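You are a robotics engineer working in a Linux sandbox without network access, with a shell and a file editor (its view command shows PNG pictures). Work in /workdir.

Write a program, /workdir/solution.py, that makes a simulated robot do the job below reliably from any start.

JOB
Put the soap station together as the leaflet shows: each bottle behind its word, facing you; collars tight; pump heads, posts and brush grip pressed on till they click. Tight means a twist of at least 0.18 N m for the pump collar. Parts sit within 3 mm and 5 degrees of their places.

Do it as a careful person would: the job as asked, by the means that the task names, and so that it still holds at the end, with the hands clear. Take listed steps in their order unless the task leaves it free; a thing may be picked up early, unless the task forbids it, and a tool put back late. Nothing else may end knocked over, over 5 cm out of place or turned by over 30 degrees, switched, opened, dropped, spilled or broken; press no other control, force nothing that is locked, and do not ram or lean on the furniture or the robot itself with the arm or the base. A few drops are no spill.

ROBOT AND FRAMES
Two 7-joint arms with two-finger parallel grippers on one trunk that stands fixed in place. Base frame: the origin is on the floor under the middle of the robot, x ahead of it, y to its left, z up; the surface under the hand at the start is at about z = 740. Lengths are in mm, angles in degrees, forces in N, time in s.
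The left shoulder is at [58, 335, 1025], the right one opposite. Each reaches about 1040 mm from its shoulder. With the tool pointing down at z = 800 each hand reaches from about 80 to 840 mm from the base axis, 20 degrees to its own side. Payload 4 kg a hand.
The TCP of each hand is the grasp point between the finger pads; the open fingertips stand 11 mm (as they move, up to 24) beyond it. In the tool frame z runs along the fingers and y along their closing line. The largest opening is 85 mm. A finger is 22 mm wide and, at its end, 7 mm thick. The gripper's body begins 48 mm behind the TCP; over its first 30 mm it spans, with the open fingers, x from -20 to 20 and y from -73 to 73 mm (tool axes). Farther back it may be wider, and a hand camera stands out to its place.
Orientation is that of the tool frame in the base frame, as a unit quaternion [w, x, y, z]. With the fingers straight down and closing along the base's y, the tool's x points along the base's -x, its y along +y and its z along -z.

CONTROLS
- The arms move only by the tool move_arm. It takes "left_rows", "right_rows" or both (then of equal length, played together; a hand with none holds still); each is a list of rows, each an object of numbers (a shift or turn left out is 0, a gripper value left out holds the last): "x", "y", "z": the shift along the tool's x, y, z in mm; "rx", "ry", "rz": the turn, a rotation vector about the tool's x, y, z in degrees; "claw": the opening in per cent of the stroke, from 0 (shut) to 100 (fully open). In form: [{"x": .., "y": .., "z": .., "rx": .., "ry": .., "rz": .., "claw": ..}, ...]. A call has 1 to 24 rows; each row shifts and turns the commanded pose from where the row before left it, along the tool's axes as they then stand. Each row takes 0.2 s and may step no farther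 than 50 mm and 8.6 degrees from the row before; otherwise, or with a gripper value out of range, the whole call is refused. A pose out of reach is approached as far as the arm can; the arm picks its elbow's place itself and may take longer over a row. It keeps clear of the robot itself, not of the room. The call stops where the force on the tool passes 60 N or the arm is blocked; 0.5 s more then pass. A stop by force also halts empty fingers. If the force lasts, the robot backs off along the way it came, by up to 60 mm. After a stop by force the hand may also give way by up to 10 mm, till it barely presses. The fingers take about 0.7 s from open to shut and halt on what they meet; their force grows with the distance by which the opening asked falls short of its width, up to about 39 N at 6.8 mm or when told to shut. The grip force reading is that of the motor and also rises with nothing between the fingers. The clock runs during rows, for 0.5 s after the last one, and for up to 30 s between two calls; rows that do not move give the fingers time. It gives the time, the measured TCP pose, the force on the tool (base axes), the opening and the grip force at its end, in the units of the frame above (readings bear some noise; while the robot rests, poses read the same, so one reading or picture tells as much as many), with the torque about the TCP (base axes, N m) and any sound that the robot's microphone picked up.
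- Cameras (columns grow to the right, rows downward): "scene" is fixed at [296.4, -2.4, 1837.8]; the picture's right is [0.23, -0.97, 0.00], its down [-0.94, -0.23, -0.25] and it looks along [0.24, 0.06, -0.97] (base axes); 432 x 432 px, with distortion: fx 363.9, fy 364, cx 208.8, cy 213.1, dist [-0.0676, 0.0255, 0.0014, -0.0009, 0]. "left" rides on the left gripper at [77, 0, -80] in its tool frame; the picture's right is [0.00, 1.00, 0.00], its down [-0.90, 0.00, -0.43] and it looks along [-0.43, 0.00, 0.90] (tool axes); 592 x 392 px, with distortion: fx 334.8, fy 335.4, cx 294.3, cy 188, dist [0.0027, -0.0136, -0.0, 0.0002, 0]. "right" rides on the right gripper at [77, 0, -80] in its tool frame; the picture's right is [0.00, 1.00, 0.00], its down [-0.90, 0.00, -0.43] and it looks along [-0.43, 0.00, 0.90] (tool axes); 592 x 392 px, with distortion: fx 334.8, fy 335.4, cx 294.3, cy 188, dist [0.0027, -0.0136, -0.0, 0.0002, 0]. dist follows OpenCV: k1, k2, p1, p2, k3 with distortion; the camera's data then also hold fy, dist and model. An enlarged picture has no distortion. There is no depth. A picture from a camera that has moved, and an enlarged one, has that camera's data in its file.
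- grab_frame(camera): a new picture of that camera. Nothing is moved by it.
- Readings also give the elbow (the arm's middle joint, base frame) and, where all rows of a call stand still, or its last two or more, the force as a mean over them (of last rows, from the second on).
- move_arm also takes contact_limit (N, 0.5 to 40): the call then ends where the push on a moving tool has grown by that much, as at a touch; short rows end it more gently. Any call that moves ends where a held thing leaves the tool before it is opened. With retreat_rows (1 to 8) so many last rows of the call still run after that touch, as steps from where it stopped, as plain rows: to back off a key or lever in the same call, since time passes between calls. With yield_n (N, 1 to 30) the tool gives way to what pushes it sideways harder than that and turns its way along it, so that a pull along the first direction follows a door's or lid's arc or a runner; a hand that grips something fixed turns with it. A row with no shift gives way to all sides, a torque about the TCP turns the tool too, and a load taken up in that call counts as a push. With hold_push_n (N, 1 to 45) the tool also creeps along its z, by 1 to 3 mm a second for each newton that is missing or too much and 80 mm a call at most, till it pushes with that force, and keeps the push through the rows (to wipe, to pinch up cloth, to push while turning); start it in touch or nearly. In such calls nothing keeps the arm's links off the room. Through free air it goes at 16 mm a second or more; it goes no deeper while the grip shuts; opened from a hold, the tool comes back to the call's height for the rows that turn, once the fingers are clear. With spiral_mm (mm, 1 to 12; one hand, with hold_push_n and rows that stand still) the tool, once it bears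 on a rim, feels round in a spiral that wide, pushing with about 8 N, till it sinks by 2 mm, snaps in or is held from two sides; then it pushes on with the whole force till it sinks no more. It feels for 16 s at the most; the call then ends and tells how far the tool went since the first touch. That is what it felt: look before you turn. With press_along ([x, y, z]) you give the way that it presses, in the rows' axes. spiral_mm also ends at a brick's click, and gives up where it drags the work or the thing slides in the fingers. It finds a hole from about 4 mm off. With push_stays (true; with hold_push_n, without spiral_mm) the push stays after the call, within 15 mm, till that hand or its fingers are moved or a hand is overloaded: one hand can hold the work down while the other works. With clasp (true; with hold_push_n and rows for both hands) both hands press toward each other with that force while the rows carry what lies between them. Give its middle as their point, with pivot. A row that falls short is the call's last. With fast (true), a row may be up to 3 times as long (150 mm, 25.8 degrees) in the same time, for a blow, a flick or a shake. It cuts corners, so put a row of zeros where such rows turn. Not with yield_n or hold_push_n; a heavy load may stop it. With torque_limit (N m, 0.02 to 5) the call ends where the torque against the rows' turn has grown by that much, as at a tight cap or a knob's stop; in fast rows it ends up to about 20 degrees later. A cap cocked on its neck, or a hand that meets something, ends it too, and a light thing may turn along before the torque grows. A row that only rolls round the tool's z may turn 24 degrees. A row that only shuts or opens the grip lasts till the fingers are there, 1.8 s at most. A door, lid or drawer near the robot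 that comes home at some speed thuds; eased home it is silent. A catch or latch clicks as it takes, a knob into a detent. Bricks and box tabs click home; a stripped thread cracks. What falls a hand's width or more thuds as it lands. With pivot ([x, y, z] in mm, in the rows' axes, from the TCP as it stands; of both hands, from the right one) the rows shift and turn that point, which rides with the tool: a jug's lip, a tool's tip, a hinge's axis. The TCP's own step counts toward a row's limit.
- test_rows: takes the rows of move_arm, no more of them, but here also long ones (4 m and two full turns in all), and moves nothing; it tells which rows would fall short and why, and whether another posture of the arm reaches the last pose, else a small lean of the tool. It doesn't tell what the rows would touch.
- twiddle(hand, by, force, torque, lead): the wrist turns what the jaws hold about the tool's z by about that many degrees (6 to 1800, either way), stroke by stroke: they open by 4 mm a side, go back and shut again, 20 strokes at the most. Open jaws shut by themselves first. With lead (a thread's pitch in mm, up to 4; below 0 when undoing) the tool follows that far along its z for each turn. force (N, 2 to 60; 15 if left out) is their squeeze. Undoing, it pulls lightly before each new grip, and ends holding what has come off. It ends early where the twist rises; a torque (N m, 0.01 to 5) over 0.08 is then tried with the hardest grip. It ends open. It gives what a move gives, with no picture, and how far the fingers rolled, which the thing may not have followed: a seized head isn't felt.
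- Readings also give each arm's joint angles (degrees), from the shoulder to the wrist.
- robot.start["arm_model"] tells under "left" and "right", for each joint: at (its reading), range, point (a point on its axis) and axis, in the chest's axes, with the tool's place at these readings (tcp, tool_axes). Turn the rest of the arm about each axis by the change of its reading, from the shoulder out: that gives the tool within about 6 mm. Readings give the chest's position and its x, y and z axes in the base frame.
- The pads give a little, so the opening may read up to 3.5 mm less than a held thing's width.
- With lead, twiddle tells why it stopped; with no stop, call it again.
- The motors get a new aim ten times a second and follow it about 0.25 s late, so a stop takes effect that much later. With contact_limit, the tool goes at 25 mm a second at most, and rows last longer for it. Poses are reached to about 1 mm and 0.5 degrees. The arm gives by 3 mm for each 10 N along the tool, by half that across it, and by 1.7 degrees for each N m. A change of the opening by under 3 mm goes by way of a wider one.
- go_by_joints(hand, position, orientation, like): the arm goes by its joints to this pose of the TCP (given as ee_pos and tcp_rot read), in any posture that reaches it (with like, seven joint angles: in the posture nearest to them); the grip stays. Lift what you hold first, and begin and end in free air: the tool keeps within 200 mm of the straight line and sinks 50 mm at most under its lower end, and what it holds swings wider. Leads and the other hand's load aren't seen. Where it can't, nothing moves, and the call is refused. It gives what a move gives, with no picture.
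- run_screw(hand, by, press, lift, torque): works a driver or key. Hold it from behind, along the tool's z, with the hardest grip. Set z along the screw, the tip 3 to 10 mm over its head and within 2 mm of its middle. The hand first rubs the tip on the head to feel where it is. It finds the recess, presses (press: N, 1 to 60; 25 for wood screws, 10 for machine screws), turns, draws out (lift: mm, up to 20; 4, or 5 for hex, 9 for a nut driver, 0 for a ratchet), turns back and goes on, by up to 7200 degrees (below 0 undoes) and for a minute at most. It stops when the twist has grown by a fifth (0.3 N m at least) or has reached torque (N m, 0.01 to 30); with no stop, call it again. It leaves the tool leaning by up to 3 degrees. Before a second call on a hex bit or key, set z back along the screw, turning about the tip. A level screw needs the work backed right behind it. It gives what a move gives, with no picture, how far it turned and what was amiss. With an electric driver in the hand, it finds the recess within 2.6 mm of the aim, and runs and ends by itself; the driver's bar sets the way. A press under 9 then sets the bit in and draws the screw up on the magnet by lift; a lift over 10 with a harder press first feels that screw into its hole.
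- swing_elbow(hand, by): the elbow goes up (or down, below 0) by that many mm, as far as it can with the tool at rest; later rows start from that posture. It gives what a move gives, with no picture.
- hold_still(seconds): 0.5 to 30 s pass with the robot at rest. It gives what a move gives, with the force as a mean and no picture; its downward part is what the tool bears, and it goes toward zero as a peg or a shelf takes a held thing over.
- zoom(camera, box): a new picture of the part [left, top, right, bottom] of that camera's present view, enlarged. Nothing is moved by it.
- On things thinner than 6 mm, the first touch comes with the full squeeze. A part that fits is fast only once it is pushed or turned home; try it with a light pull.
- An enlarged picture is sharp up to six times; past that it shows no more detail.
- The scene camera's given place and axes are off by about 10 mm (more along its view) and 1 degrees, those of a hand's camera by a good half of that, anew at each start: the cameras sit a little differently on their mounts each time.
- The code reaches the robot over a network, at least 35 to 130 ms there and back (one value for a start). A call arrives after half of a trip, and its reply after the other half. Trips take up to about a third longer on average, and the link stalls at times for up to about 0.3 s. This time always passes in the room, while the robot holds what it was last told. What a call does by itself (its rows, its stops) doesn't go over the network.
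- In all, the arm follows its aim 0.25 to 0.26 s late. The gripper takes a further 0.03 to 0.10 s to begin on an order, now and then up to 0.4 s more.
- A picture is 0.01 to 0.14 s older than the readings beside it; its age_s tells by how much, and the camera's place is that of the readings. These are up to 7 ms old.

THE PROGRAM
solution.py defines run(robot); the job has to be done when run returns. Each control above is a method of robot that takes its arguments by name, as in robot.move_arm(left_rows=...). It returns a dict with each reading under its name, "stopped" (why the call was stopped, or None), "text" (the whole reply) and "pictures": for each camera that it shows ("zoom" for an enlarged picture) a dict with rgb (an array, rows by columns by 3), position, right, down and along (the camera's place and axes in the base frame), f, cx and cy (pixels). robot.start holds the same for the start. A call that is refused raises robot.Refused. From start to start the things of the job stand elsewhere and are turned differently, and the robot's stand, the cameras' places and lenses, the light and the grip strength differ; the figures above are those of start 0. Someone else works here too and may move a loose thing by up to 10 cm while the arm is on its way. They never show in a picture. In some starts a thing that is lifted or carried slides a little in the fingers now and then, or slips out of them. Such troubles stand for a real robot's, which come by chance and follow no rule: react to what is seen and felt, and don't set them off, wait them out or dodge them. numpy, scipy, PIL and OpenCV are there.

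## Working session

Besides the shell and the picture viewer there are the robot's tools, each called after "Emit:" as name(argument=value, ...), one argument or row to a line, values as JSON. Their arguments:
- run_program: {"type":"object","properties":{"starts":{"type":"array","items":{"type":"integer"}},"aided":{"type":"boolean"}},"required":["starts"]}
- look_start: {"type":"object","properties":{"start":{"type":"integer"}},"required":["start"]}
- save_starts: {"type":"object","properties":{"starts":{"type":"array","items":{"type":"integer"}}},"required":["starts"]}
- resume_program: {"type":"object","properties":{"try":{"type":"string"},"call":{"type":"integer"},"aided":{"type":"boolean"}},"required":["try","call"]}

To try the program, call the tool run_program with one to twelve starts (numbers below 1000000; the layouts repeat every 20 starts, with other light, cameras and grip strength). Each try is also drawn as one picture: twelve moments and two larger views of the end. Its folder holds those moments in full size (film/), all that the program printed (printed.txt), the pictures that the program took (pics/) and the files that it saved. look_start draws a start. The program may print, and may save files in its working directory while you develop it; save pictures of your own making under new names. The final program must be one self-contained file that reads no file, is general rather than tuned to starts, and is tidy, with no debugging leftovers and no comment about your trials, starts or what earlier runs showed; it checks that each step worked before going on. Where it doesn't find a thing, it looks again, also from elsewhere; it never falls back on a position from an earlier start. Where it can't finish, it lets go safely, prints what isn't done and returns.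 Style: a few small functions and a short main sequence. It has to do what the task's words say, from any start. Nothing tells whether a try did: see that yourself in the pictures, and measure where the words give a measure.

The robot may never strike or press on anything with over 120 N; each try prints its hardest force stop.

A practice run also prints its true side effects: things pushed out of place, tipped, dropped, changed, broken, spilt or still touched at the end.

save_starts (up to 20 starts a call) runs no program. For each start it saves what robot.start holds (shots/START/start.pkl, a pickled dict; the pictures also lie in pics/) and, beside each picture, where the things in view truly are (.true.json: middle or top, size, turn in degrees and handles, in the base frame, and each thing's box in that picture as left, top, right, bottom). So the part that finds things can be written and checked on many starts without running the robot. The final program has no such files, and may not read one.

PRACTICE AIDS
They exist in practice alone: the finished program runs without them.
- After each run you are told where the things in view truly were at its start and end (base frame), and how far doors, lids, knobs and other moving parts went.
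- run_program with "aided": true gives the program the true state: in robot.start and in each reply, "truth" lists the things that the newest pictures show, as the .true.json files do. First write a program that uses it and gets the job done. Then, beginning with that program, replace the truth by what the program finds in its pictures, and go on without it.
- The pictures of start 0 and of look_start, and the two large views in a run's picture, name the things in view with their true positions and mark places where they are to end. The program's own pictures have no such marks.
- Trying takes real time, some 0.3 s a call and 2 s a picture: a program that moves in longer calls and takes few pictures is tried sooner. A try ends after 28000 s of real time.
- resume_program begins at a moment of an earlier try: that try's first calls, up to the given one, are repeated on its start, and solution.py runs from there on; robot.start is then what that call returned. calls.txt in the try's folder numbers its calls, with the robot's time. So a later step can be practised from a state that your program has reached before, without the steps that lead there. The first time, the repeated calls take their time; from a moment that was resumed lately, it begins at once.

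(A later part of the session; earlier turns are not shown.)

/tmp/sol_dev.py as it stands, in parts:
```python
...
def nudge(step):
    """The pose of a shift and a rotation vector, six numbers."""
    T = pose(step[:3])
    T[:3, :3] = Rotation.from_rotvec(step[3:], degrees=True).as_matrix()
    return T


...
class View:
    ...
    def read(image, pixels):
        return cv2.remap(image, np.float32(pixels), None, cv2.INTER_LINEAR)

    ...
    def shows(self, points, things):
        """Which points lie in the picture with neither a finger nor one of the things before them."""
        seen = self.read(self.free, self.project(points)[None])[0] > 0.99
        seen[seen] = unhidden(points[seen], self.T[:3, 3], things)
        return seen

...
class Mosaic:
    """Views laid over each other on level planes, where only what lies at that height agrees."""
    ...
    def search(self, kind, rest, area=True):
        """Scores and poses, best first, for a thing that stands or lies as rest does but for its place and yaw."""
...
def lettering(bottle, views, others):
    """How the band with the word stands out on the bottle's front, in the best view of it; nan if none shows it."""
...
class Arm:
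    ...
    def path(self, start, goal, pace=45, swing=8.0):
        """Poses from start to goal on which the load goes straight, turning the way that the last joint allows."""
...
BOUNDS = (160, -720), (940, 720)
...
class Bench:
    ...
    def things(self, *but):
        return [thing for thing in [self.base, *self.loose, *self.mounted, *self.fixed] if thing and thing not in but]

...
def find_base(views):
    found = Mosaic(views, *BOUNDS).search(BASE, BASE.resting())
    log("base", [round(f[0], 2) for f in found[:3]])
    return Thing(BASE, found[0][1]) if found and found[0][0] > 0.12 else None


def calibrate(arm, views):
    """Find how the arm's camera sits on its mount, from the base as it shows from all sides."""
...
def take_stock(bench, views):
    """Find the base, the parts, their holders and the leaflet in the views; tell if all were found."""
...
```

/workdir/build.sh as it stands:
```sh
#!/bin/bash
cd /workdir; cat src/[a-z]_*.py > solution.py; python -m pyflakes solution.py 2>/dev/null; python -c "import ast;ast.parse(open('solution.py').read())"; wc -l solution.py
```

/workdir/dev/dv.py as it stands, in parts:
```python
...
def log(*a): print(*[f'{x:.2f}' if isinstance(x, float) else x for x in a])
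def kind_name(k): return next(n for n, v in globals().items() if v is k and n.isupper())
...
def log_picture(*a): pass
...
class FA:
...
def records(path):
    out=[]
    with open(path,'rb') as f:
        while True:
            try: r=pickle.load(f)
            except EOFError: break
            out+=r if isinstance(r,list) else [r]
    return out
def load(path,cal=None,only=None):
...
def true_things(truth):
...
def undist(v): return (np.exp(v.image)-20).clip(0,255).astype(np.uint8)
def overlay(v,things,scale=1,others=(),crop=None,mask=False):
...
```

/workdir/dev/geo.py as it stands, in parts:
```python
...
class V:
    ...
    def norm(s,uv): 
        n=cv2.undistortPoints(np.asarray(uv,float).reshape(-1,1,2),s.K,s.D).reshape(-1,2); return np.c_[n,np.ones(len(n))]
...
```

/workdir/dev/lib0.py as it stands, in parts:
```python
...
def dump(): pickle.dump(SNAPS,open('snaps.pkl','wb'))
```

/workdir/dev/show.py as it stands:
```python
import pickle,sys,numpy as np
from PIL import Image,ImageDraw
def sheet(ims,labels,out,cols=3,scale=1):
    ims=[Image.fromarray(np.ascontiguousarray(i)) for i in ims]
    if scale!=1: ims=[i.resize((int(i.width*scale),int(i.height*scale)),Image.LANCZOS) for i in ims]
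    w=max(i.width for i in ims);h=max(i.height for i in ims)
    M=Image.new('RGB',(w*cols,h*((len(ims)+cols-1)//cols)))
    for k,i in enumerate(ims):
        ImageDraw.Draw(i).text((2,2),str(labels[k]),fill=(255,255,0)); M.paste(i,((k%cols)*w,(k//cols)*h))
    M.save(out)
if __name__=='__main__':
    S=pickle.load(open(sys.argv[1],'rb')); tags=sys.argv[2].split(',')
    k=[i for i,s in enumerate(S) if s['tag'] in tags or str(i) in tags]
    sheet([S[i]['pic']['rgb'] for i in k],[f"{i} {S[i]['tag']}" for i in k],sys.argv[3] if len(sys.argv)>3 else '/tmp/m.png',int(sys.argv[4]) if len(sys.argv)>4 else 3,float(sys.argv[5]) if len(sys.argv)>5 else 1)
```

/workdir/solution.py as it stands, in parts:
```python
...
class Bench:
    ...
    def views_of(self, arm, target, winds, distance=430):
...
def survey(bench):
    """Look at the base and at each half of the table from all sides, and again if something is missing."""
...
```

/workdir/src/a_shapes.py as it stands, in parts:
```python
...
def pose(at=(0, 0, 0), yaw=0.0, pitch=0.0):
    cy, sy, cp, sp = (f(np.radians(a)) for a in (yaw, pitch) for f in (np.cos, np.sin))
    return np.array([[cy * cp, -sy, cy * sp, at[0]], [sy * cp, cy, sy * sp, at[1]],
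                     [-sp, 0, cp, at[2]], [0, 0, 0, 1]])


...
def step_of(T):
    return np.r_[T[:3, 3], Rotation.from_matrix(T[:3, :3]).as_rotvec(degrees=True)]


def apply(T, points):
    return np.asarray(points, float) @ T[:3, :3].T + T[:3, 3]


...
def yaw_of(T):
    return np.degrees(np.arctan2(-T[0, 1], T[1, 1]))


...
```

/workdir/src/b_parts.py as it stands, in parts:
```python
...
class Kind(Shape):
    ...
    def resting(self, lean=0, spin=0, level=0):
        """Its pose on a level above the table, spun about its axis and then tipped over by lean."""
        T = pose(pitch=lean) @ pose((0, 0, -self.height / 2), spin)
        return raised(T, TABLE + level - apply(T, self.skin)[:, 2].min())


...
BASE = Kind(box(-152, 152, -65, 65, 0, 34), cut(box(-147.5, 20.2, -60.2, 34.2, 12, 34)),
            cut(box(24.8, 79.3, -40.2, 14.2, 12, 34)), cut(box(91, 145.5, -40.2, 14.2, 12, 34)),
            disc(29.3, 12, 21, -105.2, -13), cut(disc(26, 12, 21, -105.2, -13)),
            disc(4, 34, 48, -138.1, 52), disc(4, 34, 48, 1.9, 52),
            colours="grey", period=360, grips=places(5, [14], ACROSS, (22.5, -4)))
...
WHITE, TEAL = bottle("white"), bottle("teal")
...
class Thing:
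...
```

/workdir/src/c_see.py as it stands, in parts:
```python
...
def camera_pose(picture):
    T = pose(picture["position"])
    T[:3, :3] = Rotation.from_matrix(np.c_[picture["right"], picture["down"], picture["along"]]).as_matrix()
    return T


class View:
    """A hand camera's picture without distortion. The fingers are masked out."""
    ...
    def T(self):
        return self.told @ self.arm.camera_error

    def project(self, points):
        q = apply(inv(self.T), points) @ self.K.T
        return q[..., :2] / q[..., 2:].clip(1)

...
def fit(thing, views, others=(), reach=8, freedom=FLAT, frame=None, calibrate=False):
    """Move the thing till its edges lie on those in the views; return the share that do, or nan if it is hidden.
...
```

```bash
cd /workdir && cat dev/pics.py; cat >> dev/dv.py <<'E'

def load_pics(run, upto=None):
    """Views from the pics folder of a clean run (tool pose from the nominal mount)."""
    import json,os
    from PIL import Image
    arms={k:FA(k) for k in('left','right')}; V=[]
    mount=pose((77,0,-79.8)); s,c=np.sin(np.radians(25.42)),np.cos(np.radians(25.42))
    mount[:3,:3]=np.c_[(0,1,0),(-c,0,-s),(-s,0,c)]
    for f in sorted(glob.glob(f'/workdir/runs/{run}/pics/*.png')):
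        n,side=os.path.basename(f)[:-4].split('_')
        if n=='000' or side not in arms: continue
        if upto and len(V)>=upto: break
        pic=json.load(open(f[:-4]+'.json')); pic['rgb']=np.array(Image.open(f).convert('RGB'))
        a=arms[side]; a.T=camera_pose(pic)@inv(mount); a.opening=85; v=View(pic,a); v.rgb=pic['rgb']; v.side=side; v.n=n; V.append(v)
    return V,arms
E
cat > dev/t18.py <<'E'
from dv import *
V,arms=load_pics(sys.argv[1])
for side in arms:
    vs=[v for v in V if v.side==side]
    found=Mosaic(vs,*BOUNDS).search(BASE,BASE.resting())
    print(side,len(vs),[(round(s,2),T[:2,3],round(yaw_of(T))) for s,T in found[:3]])
    base=find_base(vs)
    if base:
        for reach in (24,12,4):
            print(reach,fit(base,vs,reach=reach,calibrate=True),step_of(base.T),step_of(arms[side].camera_error))
vs=[v for v in V if v.side=='right']
sheet([overlay(v,[base] if base else []) for v in vs],[v.n for v in vs],'/tmp/m.png',3,.8)
E
python dev/t18.py 028_start220
```

```text
import sys; sys.path.insert(0,'/workdir/dev')
from dv import *
# pics.py cols scale run:t0:t1 ... -> /tmp/m.png raw pictures
cols,scale=int(sys.argv[1]),float(sys.argv[2]); ims=[];names=[]
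for a in sys.argv[3:]:
    run,t0,t1=a.split(':'); P=[r for r in records(glob.glob(f'/workdir/runs/*{run}')[-1]+'/snaps.pk') if 'pic' in r]
    for i,r in enumerate(P):
        if float(t0)<=r['t']<=float(t1): ims.append(cv2.resize(r['pic']['rgb'],None,fx=scale,fy=scale,interpolation=cv2.INTER_AREA if scale<1 else cv2.INTER_CUBIC)); names.append(f"{run[-2:]} t{r['t']:.0f} #{i}")
sheet(ims,names,'/tmp/m.png',cols)
left 10 [(np.float64(0.35), array([618.,  30.]), -90), (np.float64(0.21), array([598.,  30.]), -90), (np.float64(0.18), array([618.,  50.]), -90)]
base [np.float64(0.35), np.float64(0.21), np.float64(0.18)]
24 0.8119068162208801 [623.23  29.17 740.     0.     0.   -89.95] [ 0.02  0.64  4.1  -0.74 -0.14 -0.38]
12 0.8125647221263376 [623.23  29.17 740.     0.     0.   -89.95] [ 0.01  0.63  4.11 -0.74 -0.14 -0.38]
4 0.8120469451156369 [623.23  29.18 740.     0.     0.   -89.95] [ 0.    0.63  4.11 -0.74 -0.14 -0.38]
right 9 [(np.float64(0.17), array([608.,  12.]), -90), (np.float64(0.15), array([632.,  26.]), -88), (np.float64(0.14), array([608.,  34.]), -90)]
base [np.float64(0.17), np.float64(0.15), np.float64(0.14)]
24 0.4309797699325664 [612.87  22.39 740.    -0.    -0.   -90.48] [  3.22  -7.01 -17.09  -1.33  -0.35   0.23]
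12 0.45990566037735847 [613.68  25.03 740.    -0.    -0.   -90.45] [  5.47  -3.58 -20.42  -0.93  -0.57   0.18]
4 0.4712393753706266 [613.55  25.35 740.    -0.    -0.   -90.37] [  4.85  -3.16 -20.62  -0.85  -0.5    0.18]
```

View /tmp/m.png

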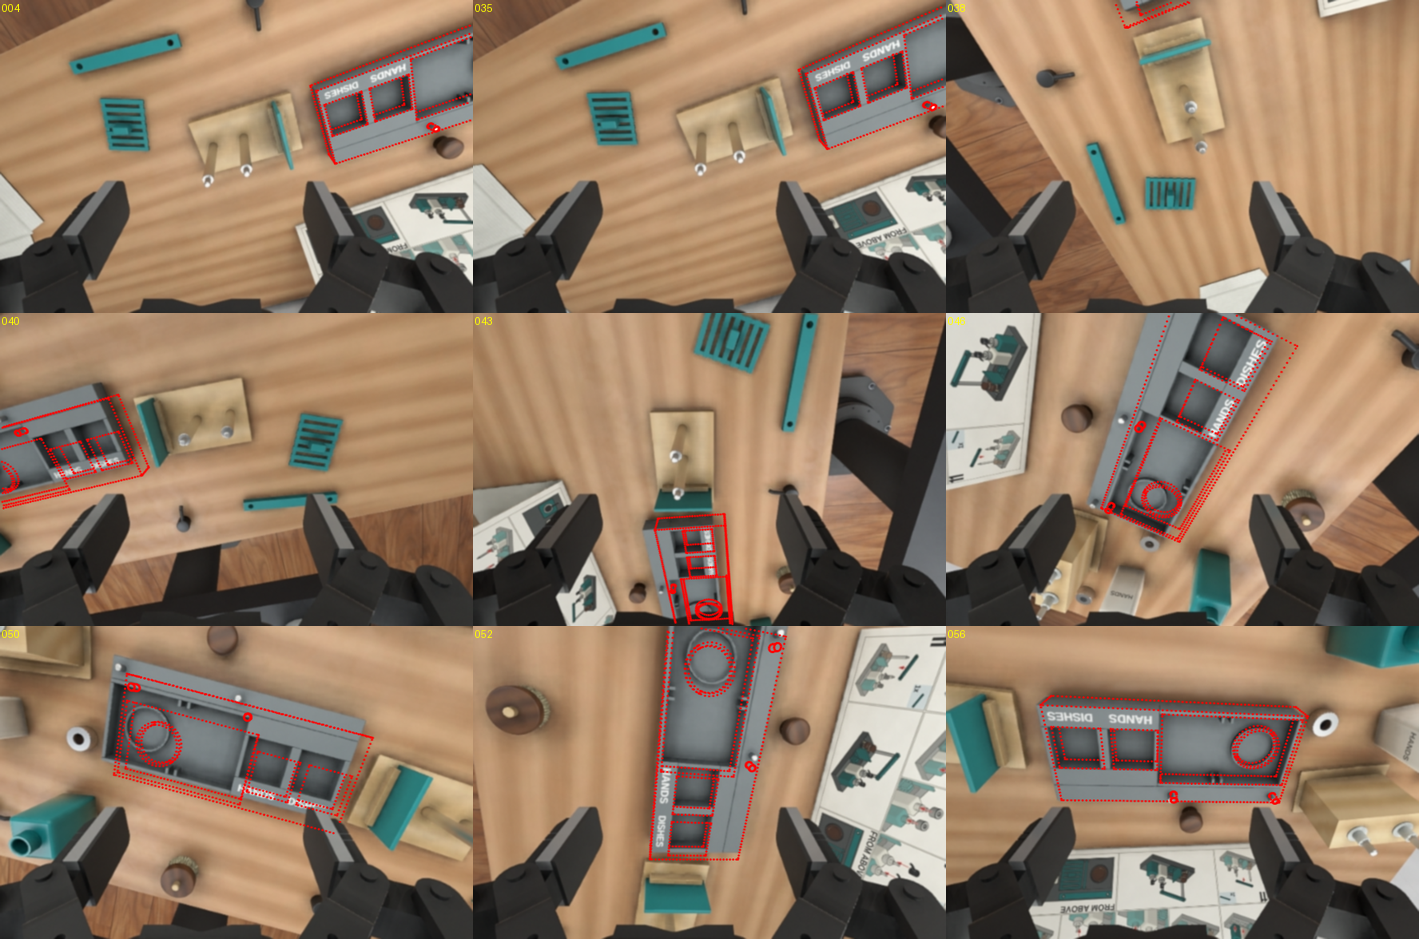

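```bash
cd /workdir && cat > dev/t18.py <<'E'
from dv import *
V,arms=load_pics('028_start220')
vs=[v for v in V if v.side=='right']; a=arms['right']
found=Mosaic(vs,*BOUNDS).search(BASE,BASE.resting())
for s,T in [(0,pose((623.2,29.2,740),-90))]+found:
    a.camera_error=np.eye(4); base=Thing(BASE,T); t=time.time()
    sh=[fit(base,vs,reach=reach,calibrate=True) for reach in (24,12,4)]
    print(round(s,2),T[:2,3],np.array(sh),base.T[:2,3],step_of(a.camera_error),round(time.time()-t,1))
E
python dev/t18.py
grep -h calibrate runs/0{1,2}*/log.txt | sed 's/.*\[//; s/\]//' | awk 'NF==6' | python -c "
import sys,numpy as np
A=np.unique(np.loadtxt(sys.stdin),axis=0); np.set_printoptions(precision=2,suppress=True); print(len(A),A.std(0),abs(A).max(0))"
cat > dev/t19.py <<'E'
from dv import *
V,arms=load_pics('028_start236',27)
class B(Bench):
    def __init__(s): s.base=None; s.loose=[]; s.mounted=[]; s.fixed=[]
b=B(); S=V[:19]
for side in arms: calibrate(arms[side],[v for v in S if v.side==side])
print(take_stock(b,S))
w=[t for t in b.loose if t.kind is WHITE][0]; print(w.T[:3,3],yaw_of(w.T))
for yaw in (0,90,180,270):
    f=Thing(WHITE,w.T@pose(yaw=yaw))
    print(round(yaw_of(f.T)),[(v.n,round(float(m),3)) for v in V for m in [lettering(f,[v],b.things(w))] if m==m])
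ims=[];names=[]
for v in V:
    p=v.project(apply(w.T,(0,0,55)))
    if 0<p[0]<592 and 0<p[1]<392: ims.append(overlay(v,[w],2,b.things(w),crop=240)); names.append(v.n)
sheet(ims,names,'/tmp/m.png',6)
E
python dev/t19.py
```

```text
0 [623.2  29.2] [0.8 0.8 0.8] [623.54  30.83] [  8.89   7.17 -13.86  -0.5    0.31  -0.13] 3.6
0.17 [608.  12.] [0.43 0.46 0.47] [613.55  25.35] [  4.85  -3.16 -20.62  -0.85  -0.5    0.18] 3.0
0.15 [632.  26.] [0.54 0.8  0.8 ] [623.54  30.83] [  8.9    7.19 -13.87  -0.5    0.3   -0.13] 2.7
0.14 [608.  34.] [0.41 0.43 0.43] [616.08  33.97] [  3.93  15.76 -24.27   1.83   0.13   0.39] 2.8
0.11 [606.  -8.] [0.27 0.27 0.28] [609.1   -6.18] [ 6.63  1.51 -8.32  0.18 -1.19 -0.29] 3.5
0.11 [632.   6.] [0.39 0.5  0.55] [627.13  28.14] [ 11.38   2.24 -15.16  -0.65  -0.44  -0.52] 3.2
0.11 [588.  12.] [0.25 0.24 0.24] [591.83  12.7 ] [-4.35 -9.16 -0.33 -1.2   0.71 -0.14] 3.0
0.11 [608. -40.] [0.33 0.32 0.34] [613.43 -36.82] [ -2.17   3.62 -20.97   0.29   0.71   0.32] 3.0
0.09 [586.  -8.] [0.24 0.24 0.25] [591.25  -5.01] [-7.89 23.21 -2.97  3.31  0.87  0.69] 2.8
144 [127.62  54.01 187.98   4.58   4.58  91.49] [723.7 154.5 740.   20.   20.  177.6]
base [np.float64(0.48), np.float64(0.23), np.float64(0.22)]
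calibrate left [78.84 79.02 79.  ] [ 1.41  1.24 13.33 -0.   -0.08  0.06] [636.07  -1.77 740.     0.     0.    91.3 ]
base [np.float64(0.51), np.float64(0.29), np.float64(0.22)]
calibrate right [80.62 80.61 80.53] [ 0.08 -0.7  -6.13 -0.1   0.12 -0.17] [637.46   0.13 740.     0.     0.    91.31]
found BASE [0.66, 0.28, 0.26] [636.   0. 740.   0.   0.  92.]
found TEAL [0.65, 0.06, 0.06] [520.   202.   740.     0.     0.    15.33]
found WHITE [0.47, 0.1, 0.1] [580.   452.   740.     0.     0.    73.56]
found GRATE [0.5, 0.2, 0.18] [ 446.   -434.    740.      0.      0.    130.78]
found RAIL [0.79, 0.39, 0.34] [ 420.   -188.    740.      0.      0.     81.71]
found BRUSH [0.47, 0.1, 0.1] [ 530. -288.  740.    0.    0.    0.]
found GRIP [0.59, 0.18, 0.14] [488.   6. 740.   0.   0.   0.]
found COLLAR [0.59, 0.59, 0.14] [440. 242. 740.   0.   0.   0.]
found COLLAR [0.59, 0.14, 0.14] [464. 436. 740.   0.   0.   0.]
found HEAD [0.44, 0.38, 0.14] [394.   -12.   740.     0.     0.     6.99]
found HEAD [0.38, 0.12, 0.11] [482.   -80.   740.     0.     0.    34.97]
found DIVIDER [0.67, 0.4, 0.34] [ 664.   -244.    752.      0.      0.     86.41]
found INSERT [0.44, 0.42, 0.07] [674. 314. 750.   0.   0.   0.]
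found INSERT [0.44, 0.07, 0.06] [674. 254. 750.   0.   0.   0.]
found POST [0.5, 0.41, 0.11] [ 658. -356.  752.    0.    0.    0.]
found POST [0.41, 0.11, 0.08] [ 662. -304.  752.    0.    0.    0.]
leaflet (776-72j) 10 0.67
FIT survey BASE 0.62 [636.7   -0.81 740.     0.     0.    91.44]
FIT survey TEAL 0.56 [520.6  202.3  740.     0.     0.    11.81]
FIT survey WHITE 0.73 [580.73 452.07 740.     0.     0.    73.78]
FIT survey GRATE 0.75 [ 446.42 -432.8   740.      0.      0.    132.76]
FIT survey RAIL 0.78 [ 419.45 -187.74  740.      0.      0.     81.36]
FIT survey BRUSH 0.58 [ 529.38 -287.22  740.      0.      0.     -0.85]
FIT survey GRIP 0.64 [488.27   4.88 740.     0.     0.    -3.55]
FIT survey COLLAR 0.65 [440.29 241.   740.     0.     0.     1.39]
FIT survey COLLAR 0.66 [463.57 436.42 740.     0.     0.    -1.57]
FIT survey HEAD 0.61 [392.39 -13.02 740.     0.     0.    10.87]
FIT survey HEAD 0.57 [482.43 -80.78 740.     0.     0.    35.27]
FIT survey DIVIDER 0.58 [ 664.2  -243.38  752.      0.      0.     86.58]
FIT survey INSERT 0.74 [673.52 314.57 750.     0.     0.    -0.03]
FIT survey INSERT 0.71 [673.89 254.46 750.     0.     0.     1.37]
FIT survey POST 0.76 [ 657.97 -355.71  752.      0.      0.     -0.9 ]
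FIT survey POST 0.70 [ 660.81 -302.59  752.      0.      0.      1.83]
               
True
[580.73 452.07 740.  ] 73.77851228824042
74 [('073', 0.008)]
164 [('071', 0.004), ('079', 0.002)]
-106 [('079', 0.002)]
-16 [('003', 0.002), ('011', 0.001), ('014', 0.002), ('063', 0.006), ('066', 0.003), ('075', 0.002)]
```

View /tmp/m.png

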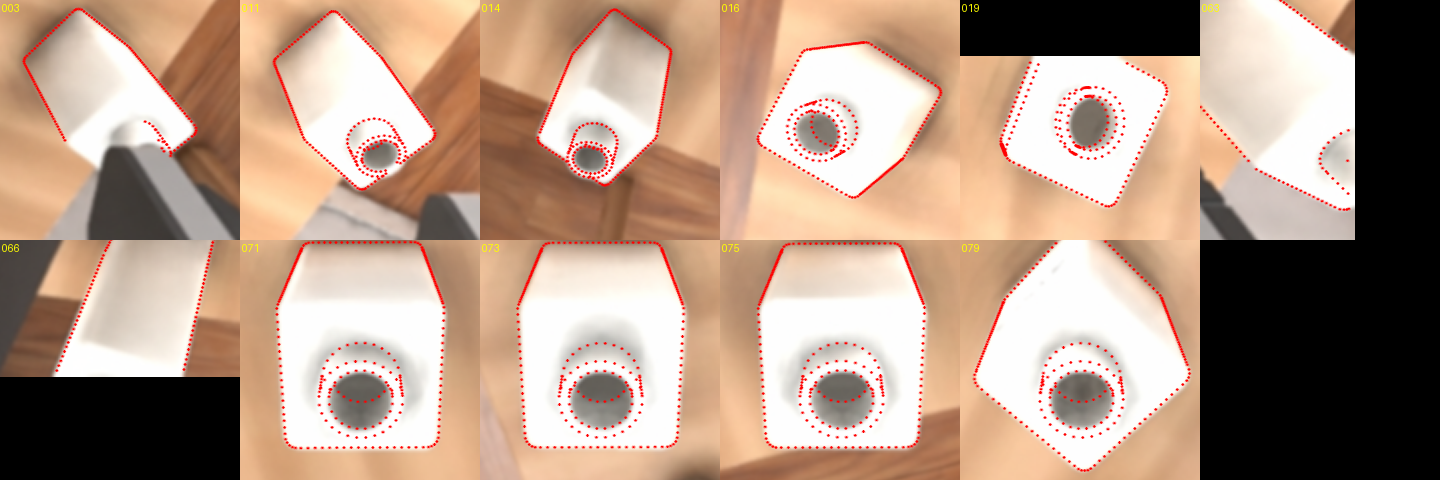

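```bash
cd /workdir && cat > dev/t20.py <<'E'
# lettering statistics over logged runs
from dv import *
import sol_dev; sol_dev.log=lambda *a:None; sol_dev.log_fit=lambda *a:None
out=[]
for p in sorted(glob.glob('/workdir/runs/0[12]*/snaps.pk')):
    try: V,arms=load(p,'run',range(0,28))
    except Exception as e: print(p,e); continue
    V=[v for v in V if v is not None and v.truth]
    if len(V)<19: continue
    things=true_things(sum((v.truth for v in V[:19]),[]))
    for b in things:
        if b.kind.worded:
            for k,yaw in enumerate((0,90,180,270)):
                f=Thing(b.kind,b.T@pose(yaw=yaw))
                strips=[[(x,-26,z) for x in range(-19,20,2)] for z in (46,48,50,58,60,62,70,72,74)]
                P=apply(f.T,strips)
                for v in V:
                    t=[t for t in v.truth if t['name']==b.name]
                    if not t or norm(np.array(t[0]['centre'][:2])-b.T[:2,3])>2: continue
                    px=v.project(P); area=cv2.contourArea(np.float32(px[[0,0,-1,-1],[0,-1,-1,0]]))
                    if area>100 and v.shows(P.reshape(-1,3),things).all():
                        G=apply(f.T,[[(x,-26,z) for x in np.arange(-26,26,.5)] for z in np.arange(90,20,-.5)])
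                        I=v.read(v.image,px)[...,0].reshape(3,3,-1).mean(1)
                        eye=apply(inv(f.T),v.T[:3,3])-(0,-26,60)
                        out.append(dict(run=p.split('/')[-2],name=b.name[:5],k=k,area=area,mark=np.median(I[1]-(I[0]+I[2])/2),level=np.exp(np.median(I[[0,2]]))-20,eye=eye,face=v.read(undist(v),v.project(G))))
pickle.dump(out,open('/tmp/letter.pk','wb'))
E
time python dev/t20.py
cat > dev/t21.py <<'E'
from dv import *
O=pickle.load(open('/tmp/letter.pk','rb')); print(len(O),len({o['run'] for o in O}))
for name in ('white','teal '):
  for lo,hi in ((100,250),(250,500),(500,9e9)):
    for front in (1,0):
        m=np.array([abs(o['mark']) for o in O if o['name']==name and (o['k']==0)==front and lo<o['area']<=hi])
        print(name,lo,'front' if front else 'other',len(m),np.percentile(m,[0,1,5,50,95,99,100]).round(3))
W=sorted([o for o in O if o['name']=='white' and o['k']==0 and o['area']>250],key=lambda o:abs(o['mark']))[:36]
sheet([o['face'] for o in W],[f"{o['run'][-3:]} {o['mark']:.2f}\nL{o['level']:.0f} a{o['area']:.0f}\n{o['eye'].round()}" for o in W],'/tmp/m.png',12,1.2)
E
python dev/t21.py
```

```text
1518 68
white 100 front 47 [0.   0.   0.   0.05 0.1  0.13 0.13]
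white 100 other 154 [0.   0.   0.   0.01 0.01 0.02 0.03]
white 250 front 80 [0.   0.01 0.02 0.12 0.17 0.19 0.19]
white 250 other 261 [0.   0.   0.   0.01 0.01 0.02 0.02]
white 500 front 16 [0.03 0.04 0.06 0.19 0.26 0.27 0.27]
white 500 other 69 [0.   0.   0.   0.01 0.01 0.01 0.02]
teal  100 front 64 [0.01 0.02 0.03 0.17 0.47 0.5  0.53]
teal  100 other 188 [0.   0.   0.   0.01 0.02 0.03 0.04]
teal  250 front 96 [0.   0.04 0.23 0.48 0.78 0.86 0.87]
teal  250 other 229 [0.   0.   0.   0.01 0.01 0.01 0.02]
teal  500 front 50 [0.34 0.35 0.38 0.72 0.94 1.   1.06]
teal  500 other 264 [0.   0.   0.   0.01 0.02 0.03 0.04]
real	2m14.049s
user	2m18.452s
sys	0m6.105s
```

View /tmp/m.png

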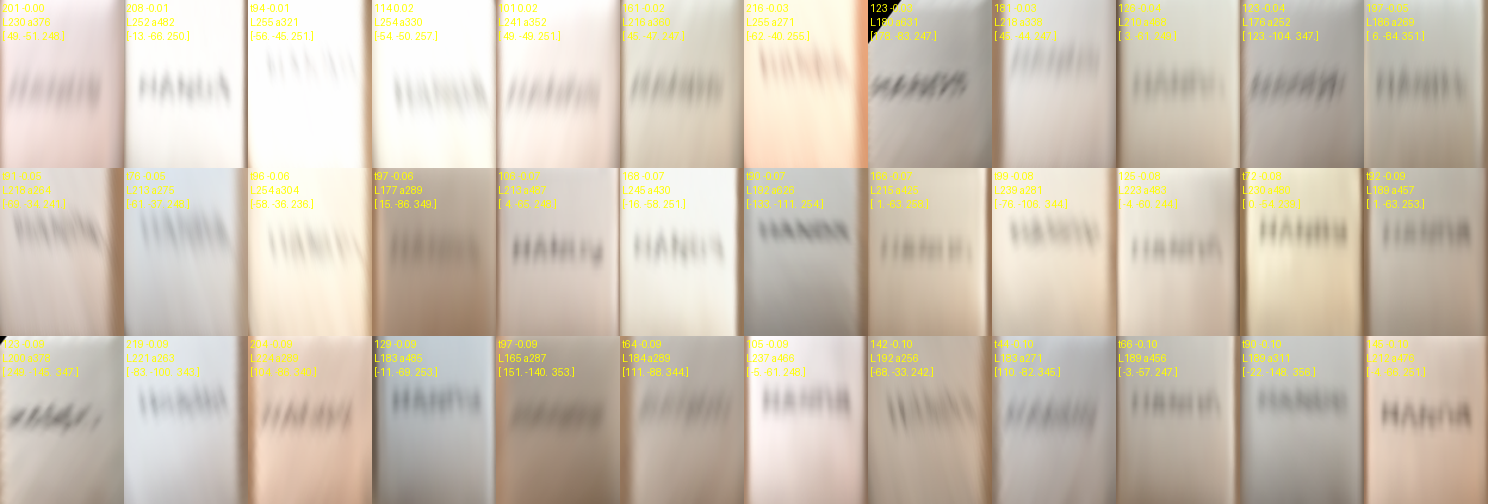

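```bash
cd /workdir && cat > dev/t21.py <<'E'
from dv import *
O=pickle.load(open('/tmp/letter.pk','rb'))
def mark(face):
    I=np.log(face[:,14:91,0].astype(float)+20).mean(1)   # z=90 downwards, .5 mm
    B=np.array([I[(90-z)*2-4:(90-z)*2+5].mean() for z in range(40,82,2)])
    d=np.array([B[5:-5]-B[:-10],B[5:-5]-B[10:]])
    return max(d.min(0).max(),(-d).min(0).max())
for name in ('white','teal '):
  for lo,hi in ((100,250),(250,500),(500,9e9)):
    for front in (1,0):
        m=np.array([mark(o['face']) for o in O if o['name']==name and (o['k']==0)==front and lo<o['area']<=hi])
        print(name,lo,'front' if front else 'other',len(m),' '.join(f'{x:.3f}' for x in np.percentile(m,[0,1,5,50,95,99,100])))
E
python dev/t21.py
./build.sh; cat >> solution.py <<'E'

def assemble(bench, todo):
    globals()['read_word'] = lambda *a: None
    survey(bench)
    for bottle in bench.loose[:2]:
        arm = bench.arms[0]
        faces = [Thing(bottle.kind, bottle.T @ pose(yaw=yaw)) for yaw in (0, 90, 180, 270)]
        for face in faces:
            wind = np.clip(arm.wind(face.T @ pose(yaw=90)), 25, 285)
            for out in (0, 80):
                _S['tag'] = f'{kind_name(bottle.kind)} {yaw_of(face.T):.0f} {wind:.0f} {out}'
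                v = bench.views_of(arm, apply(face.T, (0, -out, 60)), [wind], 260)[0]
                px = v.project(apply(bottle.T, (0, 0, 60))).clip(60, (532, 332))
                r = arm.robot.zoom(camera='left', box=[int(x) for x in (*(px - 60), *(px + 60))])
                p = r['pictures']['zoom']; log(_S['tag'], {k: x for k, x in p.items() if k != 'rgb'}, p['rgb'].shape, v.told[:3].T.round(3).tolist(), list(r['pictures']))
                log_picture(arm, p)
E
sed -n '/def look/,/return View/p' src/e_arm.py
```

```text
white 100 front 47 -0.012 -0.007 0.004 0.048 0.115 0.119 0.120
white 100 other 154 -0.031 -0.027 -0.019 -0.001 0.009 0.013 0.018
white 250 front 80 0.019 0.031 0.066 0.135 0.190 0.201 0.205
white 250 other 261 -0.031 -0.027 -0.016 -0.002 0.009 0.014 0.026
white 500 front 16 0.148 0.152 0.167 0.207 0.238 0.246 0.248
white 500 other 69 -0.019 -0.018 -0.017 -0.002 0.012 0.019 0.024
teal  100 front 64 -0.018 -0.015 -0.003 0.135 0.385 0.432 0.460
teal  100 other 188 -0.102 -0.101 -0.093 -0.053 0.006 0.022 0.037
teal  250 front 96 0.171 0.180 0.240 0.448 0.724 0.823 0.855
teal  250 other 229 -0.106 -0.097 -0.090 -0.034 0.002 0.012 0.023
teal  500 front 50 0.297 0.330 0.414 0.736 0.942 1.000 1.014
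teal  500 other 264 -0.106 -0.091 -0.067 -0.005 0.021 0.029 0.042
1544 solution.py
    def look(self):
        """A new view. The camera's place, which is told more exactly than the TCP's, corrects the latter."""
        picture = self.robot.grab_frame(camera=self.side)["pictures"][self.side]
        if self.mount is None:
            self.mounts.append(inv(self.T) @ camera_pose(picture))
        else:
            shift = (camera_pose(picture) @ inv(self.mount))[:3, 3] - self.T[:3, 3]
            self.bias, self.T, self.aim = self.bias + shift, pose(shift) @ self.T, pose(shift) @ self.aim
            if self.load:
                self.load.T = self.T @ self.held
        log_picture(self, picture)
        return View(picture, self)
```

Emit:
run_program(
  starts=[236],
  aided=true,
)

```text
start 236: the program ran to its end; ended at 185 s after 100 calls; force stops 0; side effects: none; picture: runs/029_start236/film.png
truly, at the start (base frame, mm): soap station base middle [636.0, 0.0, 764.0], turned 91.0 degrees; white soap bottle middle [581.0, 454.0, 795.0], turned -107.0 degrees; pump insert middle [674.0, 316.0, 810.0], turned 90.0 degrees; teal soap bottle middle [521.0, 204.0, 795.0], turned 104.0 degrees; pump insert middle [674.0, 256.0, 810.0], turned 90.0 degrees; sponge divider middle [663.0, -242.0, 783.0], turned -93.0 degrees; sponge grate middle [446.0, -432.0, 754.0], turned 133.0 degrees; brush head middle [529.0, -287.0, 762.0], turned -180.0 degrees; cloth rail middle [419.0, -187.0, 746.0], turned -99.0 degrees; pump collar middle [464.0, 438.0, 749.0], turned -107.0 degrees; pump head middle [491.0, -91.0, 749.0], turned 36.0 degrees; rail post middle [660.0, -302.0, 811.0], turned 87.0 degrees; pump collar middle [440.0, 242.0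, 749.0], turned 101.0 degrees; pump head middle [395.0, -27.0, 749.0], turned 11.0 degrees; rail post middle [657.0, -355.0, 811.0], turned 87.0 degrees; brush grip middle [488.0, 6.0, 756.0], turned -120.0 degrees
truly, at the end (base frame, mm): soap station base middle [636.0, 0.0, 764.0], turned 91.0 degrees; white soap bottle middle [581.0, 454.0, 795.0], turned -107.0 degrees; pump insert middle [674.0, 316.0, 810.0], turned 90.0 degrees; teal soap bottle middle [521.0, 204.0, 795.0], turned 104.0 degrees; pump insert middle [674.0, 256.0, 810.0], turned 90.0 degrees; sponge divider middle [663.0, -242.0, 783.0], turned -93.0 degrees; sponge grate middle [446.0, -432.0, 754.0], turned 133.0 degrees; brush head middle [529.0, -287.0, 762.0], turned -180.0 degrees; cloth rail middle [419.0, -187.0, 746.0], turned -99.0 degrees; pump collar middle [464.0, 438.0, 749.0], turned -107.0 degrees; pump head middle [491.0, -91.0, 749.0], turned 36.0 degrees; rail post middle [660.0, -302.0, 811.0], turned 87.0 degrees; pump collar middle [440.0, 242.0, 749.0], turned 101.0 degrees; pump head middle [395.0, -27.0, 749.0], turned 11.0 degrees; rail post middle [657.0, -355.0, 811.0], turned 87.0 degrees; brush grip middle [488.0, 6.0, 756.0], turned -120.0 degrees
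```

```bash
cd /workdir && grep -E '^ *[0-9]+ (TEAL|WHITE) ' runs/029_start236/log.txt | sed -n '1,2p;12,13p' | cut -c1-700; cat > dev/t22.py <<'E'
from dv import *
R=[r for r in records('/workdir/runs/029_start236/snaps.pk') if 'pic' in r and r['tag']]
ims=[];names=[]
for r in R[1::2]:
    ims.append(cv2.resize(r['pic']['rgb'],(300,300),interpolation=cv2.INTER_AREA)); names.append(r['tag'])
sheet(ims,names,'/tmp/m.png',4)
E
python dev/t22.py
```

```text
 128 TEAL 11 118 0 {'position': array([ 537.8,  114.2, 1045.4]), 'right': array([-1. , -0.2,  0. ]), 'down': array([-0.2,  0.9,  0.4]), 'along': array([-0.1,  0.4, -0.9]), 'f': 1097.5, 'cx': 310.1, 'cy': 307.5, 'age_s': 0.025} (393, 592, 3) [[-0.98, -0.199, 0.003], [-0.179, 0.887, 0.427], [-0.088, 0.418, -0.904], [537.8, 114.2, 1045.3]] ['zoom']
 130 TEAL 11 118 80 {'position': array([ 541.8,   35.2, 1045.5]), 'right': array([-1. , -0.1,  0. ]), 'down': array([-0.1,  0.9,  0.4]), 'along': array([-0. ,  0.4, -0.9]), 'f': 1096.8, 'cx': 260.9, 'cy': 19.5, 'age_s': 0.033} (393, 592, 3) [[-0.998, -0.06, 0.002], [-0.053, 0.902, 0.429], [-0.028, 0.428, -0.904], [541.8, 35.2, 1045.4]] ['zoom']
 166 WHITE 163 241 80 {'position': array([ 601.5,  610.2, 1047.8]), 'right': array([ 1. , -0.2,  0.1]), 'down': array([-0.2, -0.9,  0.4]), 'along': array([-0. , -0.4, -0.9]), 'f': 1096.8, 'cx': 339.5, 'cy': 19.5, 'age_s': 0.037} (393, 592, 3) [[0.983, -0.17, 0.064], [-0.181, -0.897, 0.403], [-0.012, -0.408, -0.913], [601.5, 610.4, 1047.5]] ['zoom']
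 168 WHITE -107 285 0 {'position': array([ 538.8,  529.2, 1045.2]), 'right': array([0.9, 0.5, 0. ]), 'down': array([ 0.4, -0.8,  0.4]), 'along': array([ 0.2, -0.4, -0.9]), 'f': 1096.8, 'cx': 303.5, 'cy': 320.4, 'age_s': 0.041} (393, 592, 3) [[0.885, 0.466, 0.004], [0.419, -0.8, 0.43], [0.204, -0.379, -0.903], [538.8, 529.1, 1045.2]] ['zoom']
```

View /tmp/m.png

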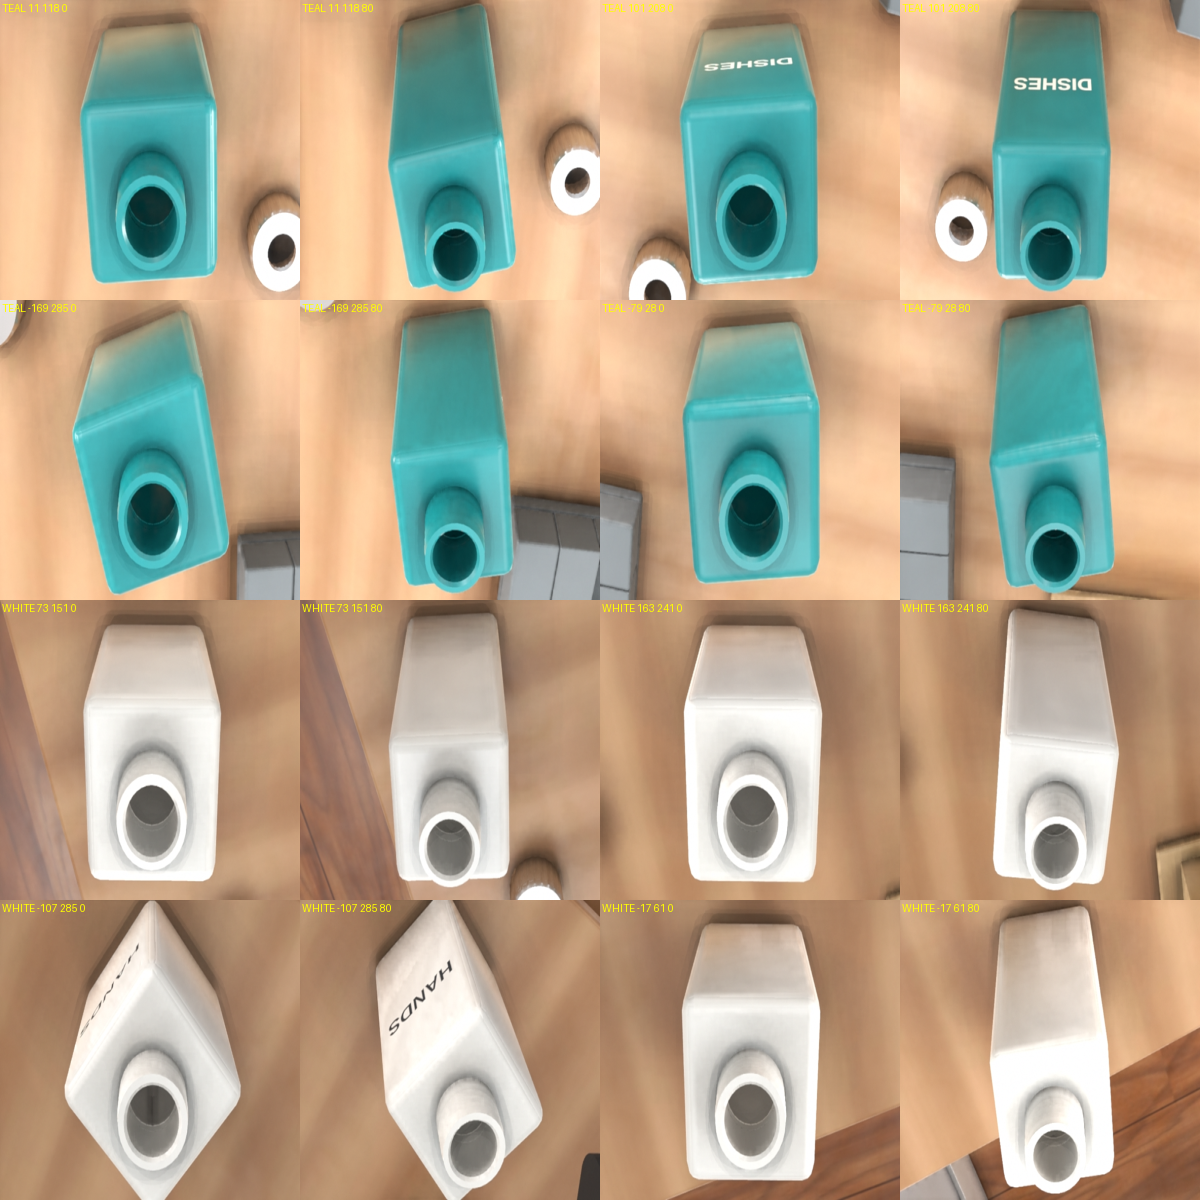

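```bash
cd /workdir && sed -n '/^def lettering/,/^def spout/p' src/d_find.py; sed -n '/^def find_base/,/^def take_stock/p;/^def read_word/,/^def unexpl/p;/^def find_again/,$p' src/f_bench.py; sed -n '/^def sits/,/^# ---/p' src/h_job.py
```

```text
def lettering(bottle, views, others):
    """How the band with the word stands out on the bottle's front, in the best view of it; nan if none shows it."""
    strips = [[(x, -26, z) for x in range(-19, 20, 2)] for z in (46, 48, 50, 58, 60, 62, 70, 72, 74)]
    points, best, mark = apply(bottle.T, strips), 250, np.nan
    for view in views:
        pixels = view.project(points)
        area = cv2.contourArea(np.float32(pixels[[0, 0, -1, -1], [0, -1, -1, 0]]))
        if area > best and view.shows(points.reshape(-1, 3), [bottle, *others]).all():
            below, band, above = view.read(view.image, pixels)[..., 0].reshape(3, 3, -1).mean(1)
            best, mark = area, abs(np.median(band - (below + above) / 2))
    return mark


def spout_marks(head, view, turns):
def find_base(views):
    found = Mosaic(views, *BOUNDS).search(BASE, BASE.resting())
    log("base", [round(f[0], 2) for f in found[:3]])
    return Thing(BASE, found[0][1]) if found and found[0][0] > 0.12 else None


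def calibrate(arm, views):
    """Find how the arm's camera sits on its mount, from the base as it shows from all sides."""
    arm.mount = nudge(step_of(np.mean(arm.mounts, axis=0)))
    base = find_base(views)
    shares = [fit(base, views, reach=reach, calibrate=True) for reach in (24, 12, 4)] if base else [0]
    log("calibrate", arm.side, np.array(shares) * 100, step_of(arm.camera_error), step_of(base.T))
    if not shares[-1] > 0.6:
        raise Unfinished("I can't make out the base")


def take_stock(bench, views):
def read_word(bench, bottle, views):
    """Turn the bottle's frame so that its front is the face with the word."""
    faces = [Thing(bottle.kind, bottle.T @ pose(yaw=yaw)) for yaw in (0, 90, 180, 270)]
    arm = min(bench.arms, key=lambda arm: norm(arm.shoulder - bottle.T[:3, 3]))
    winds = [arm.wind(face.T @ pose(yaw=90)) for face in faces]
    for _ in range(5):
        marks = np.array([lettering(face, views, bench.things(bottle)) for face in faces])
        log("word", kind_name(bottle.kind), marks * 100)
        if (marks > 0.08).sum() == 1 or not winds:
            break
        wind = winds.pop(np.argmin(abs(np.array(winds) - arm.wind(arm.T))))
        views = views + bench.views_of(arm, apply(bottle.T, (0, 0, 60)), [np.clip(wind, 25, 285)], 260)
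    bottle.T = faces[np.nan_to_num(marks, nan=0.05).argmax()].T


def survey(bench):
    """Look at the base and at each half of the table from all sides, and again if something is missing."""
    views = []
    for arm in bench.arms:
        arm.unwind(arm.vantage((560, arm.sign * 260, TABLE), 30, 430))
        views.append(arm.look())
    bench.park(bench.arms[1])
    for wind in (30, 155, 280):
        views += bench.views_of(bench.arms[0], (590, 0, TABLE), [wind], 450)
        base = find_base(views)
        if base:
            break
    else:
        raise Unfinished("I don't see the base")
    for arm in bench.arms:
        views += bench.views_of(arm, apply(pose(base.T[:3, 3]), (-50, arm.sign * 320, 0)), (30, 115, 200, 280))
        views += bench.views_of(arm, base.T[:3, 3], (280, 200, 115, 30), 350)
        calibrate(arm, [view for view in views if view.arm is arm])
    for shift in ((-170, 170), (80, 250), (-100, 450), None):
        if take_stock(bench, views):
            break
        if not shift:
            raise Unfinished("I don't see all the parts")
        for arm in bench.arms:
            views += bench.views_of(arm, apply(pose(base.T[:3, 3]), (shift[0], arm.sign * shift[1], 0)), (70, 240), 380)
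    for thing in bench.loose:
        if thing.kind.worded:
            read_word(bench, thing, views)


def unexplained(bench, thing, views, within):
def find_again(bench, thing):
    """Look for a thing that was moved or dropped, ever farther round where it was last seen."""
    at, views, found = np.r_[thing.T[:2, 3], TABLE], [], []
    arm = min(bench.arms, key=lambda arm: norm(arm.shoulder - at))
    for winds, distance, within, enough in (((40, 155, 270), 330, 200, 0.7), ((220, 90), 450, 400, 0.55)):
        views += bench.views_of(arm, at, winds, distance)
        found += sightings(bench, thing, views, within)
        merit, T = max(found, key=lambda way: way[0], default=(0, None))
        if merit > enough:
            bench.shift(thing, T)
            if thing.kind.worded and thing.upright:
                read_word(bench, thing, views)
            return
    raise Unfinished("I lost sight of a part")
def sits(bench, arm, thing):
    """Tell if the thing shows where it was put, from where the hand is or else from two more sides."""
    views = [arm.look()]
    for winds in ((), (80, 230)):
        views += bench.views_of(arm, thing.T[:3, 3], winds, 280)
        seen = Thing(thing.kind, thing.T)
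        share = fit(seen, views, bench.things(thing), 8, (2, 2, 2, 2, 2, 3))
        off = step_of(inv(thing.T) @ seen.T)
        log_fit("seated", seen, share)
        log("   off its seat", off)
        if share > 0.4 and norm(off[:3]) < 4 and norm(off[3:5]) < 5:
            return True
    return False


def put_on(bench, carry, seat):
    """Bring the part to its seat, press it home and see that it stays there."""
    arm, thing = carry.arm, carry.thing
    goal, bearer = seat_pose(bench, seat)
    take(bench, carry)
    view = bring(bench, arm, carry.goal)
    try:
        refit(bench, bearer, view)
    except Lost:
        raise Lost(bench.base) from None
    goal = seat_pose(bench, seat)[0] @ inv(goal) @ carry.goal
    if not feel_in(arm, goal, thing.kind.click):
        raise Lost(thing)
    release(arm, thing)
    thing.T = goal
    if not (thing.kind.click or sits(bench, arm, thing)):
        raise Lost(thing)


# ---------------------------------------------------------------- the steps
```

```bash
cd /workdir && cat > dev/t23.py <<'E'
# calibration stress test: t23.py part sigma
from dv import *
import sol_dev; sol_dev.log=lambda *a:None; sol_dev.log_fit=lambda *a:None
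cv2.setNumThreads(1)
part,sig=int(sys.argv[1]),float(sys.argv[2])
runs=sorted(glob.glob('/workdir/runs/02[2-7]*/snaps.pk'))[part::2]
for n,p in enumerate(runs):
    V,arms=load(p,'run',range(19)); V=[v for v in V if v]
    if len(V)<19: continue
    rng=np.random.default_rng(n*2+part)
    for side,a in arms.items():
        vs=[v for v in V if v.side==side]; err=nudge(rng.normal(size=6)*[sig,sig,sig*1.2,.6,.6,.6])
        for v in vs: v.told=v.T@inv(err)
        a.camera_error=np.eye(4); res=[]
        found=Mosaic(vs,*BOUNDS).search(BASE,BASE.resting())
        singles=[f[0] for v in vs[-4:] for f in [Mosaic([v],*BOUNDS).search(BASE,BASE.resting())] if f]
        M=singles[0][1].copy(); M[:3,3]=np.mean([T[:3,3] for s,T in singles],0)
        for k,(s,T) in enumerate([(0,M)]+found):
            a.camera_error=np.eye(4); base=Thing(BASE,T)
            sh=[fit(base,vs,reach=reach,calibrate=True) for reach in (24,12,4)][-1]; res.append(round(float(sh),2))
            if k and sh>.7: break
        print(p.split('/')[-2][-3:],side[0],f'{norm(err[:3,3]):.0f}mm',f'{found[0][0]:.2f}' if found else None,[round(float(s),2) for s,T in singles],'mean',res[0],'joint',res[1:],flush=True)
E
export OMP_NUM_THREADS=1 OPENBLAS_NUM_THREADS=1; (python dev/t23.py 0 9 > /tmp/c0.txt 2>&1 & python dev/t23.py 1 9 > /tmp/c1.txt 2>&1; wait); cat /tmp/c0.txt /tmp/c1.txt
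```

```text
Still running in the background as job /tmp/bash_jobs.1000/7ade53df5ddf (pid 9695).
```

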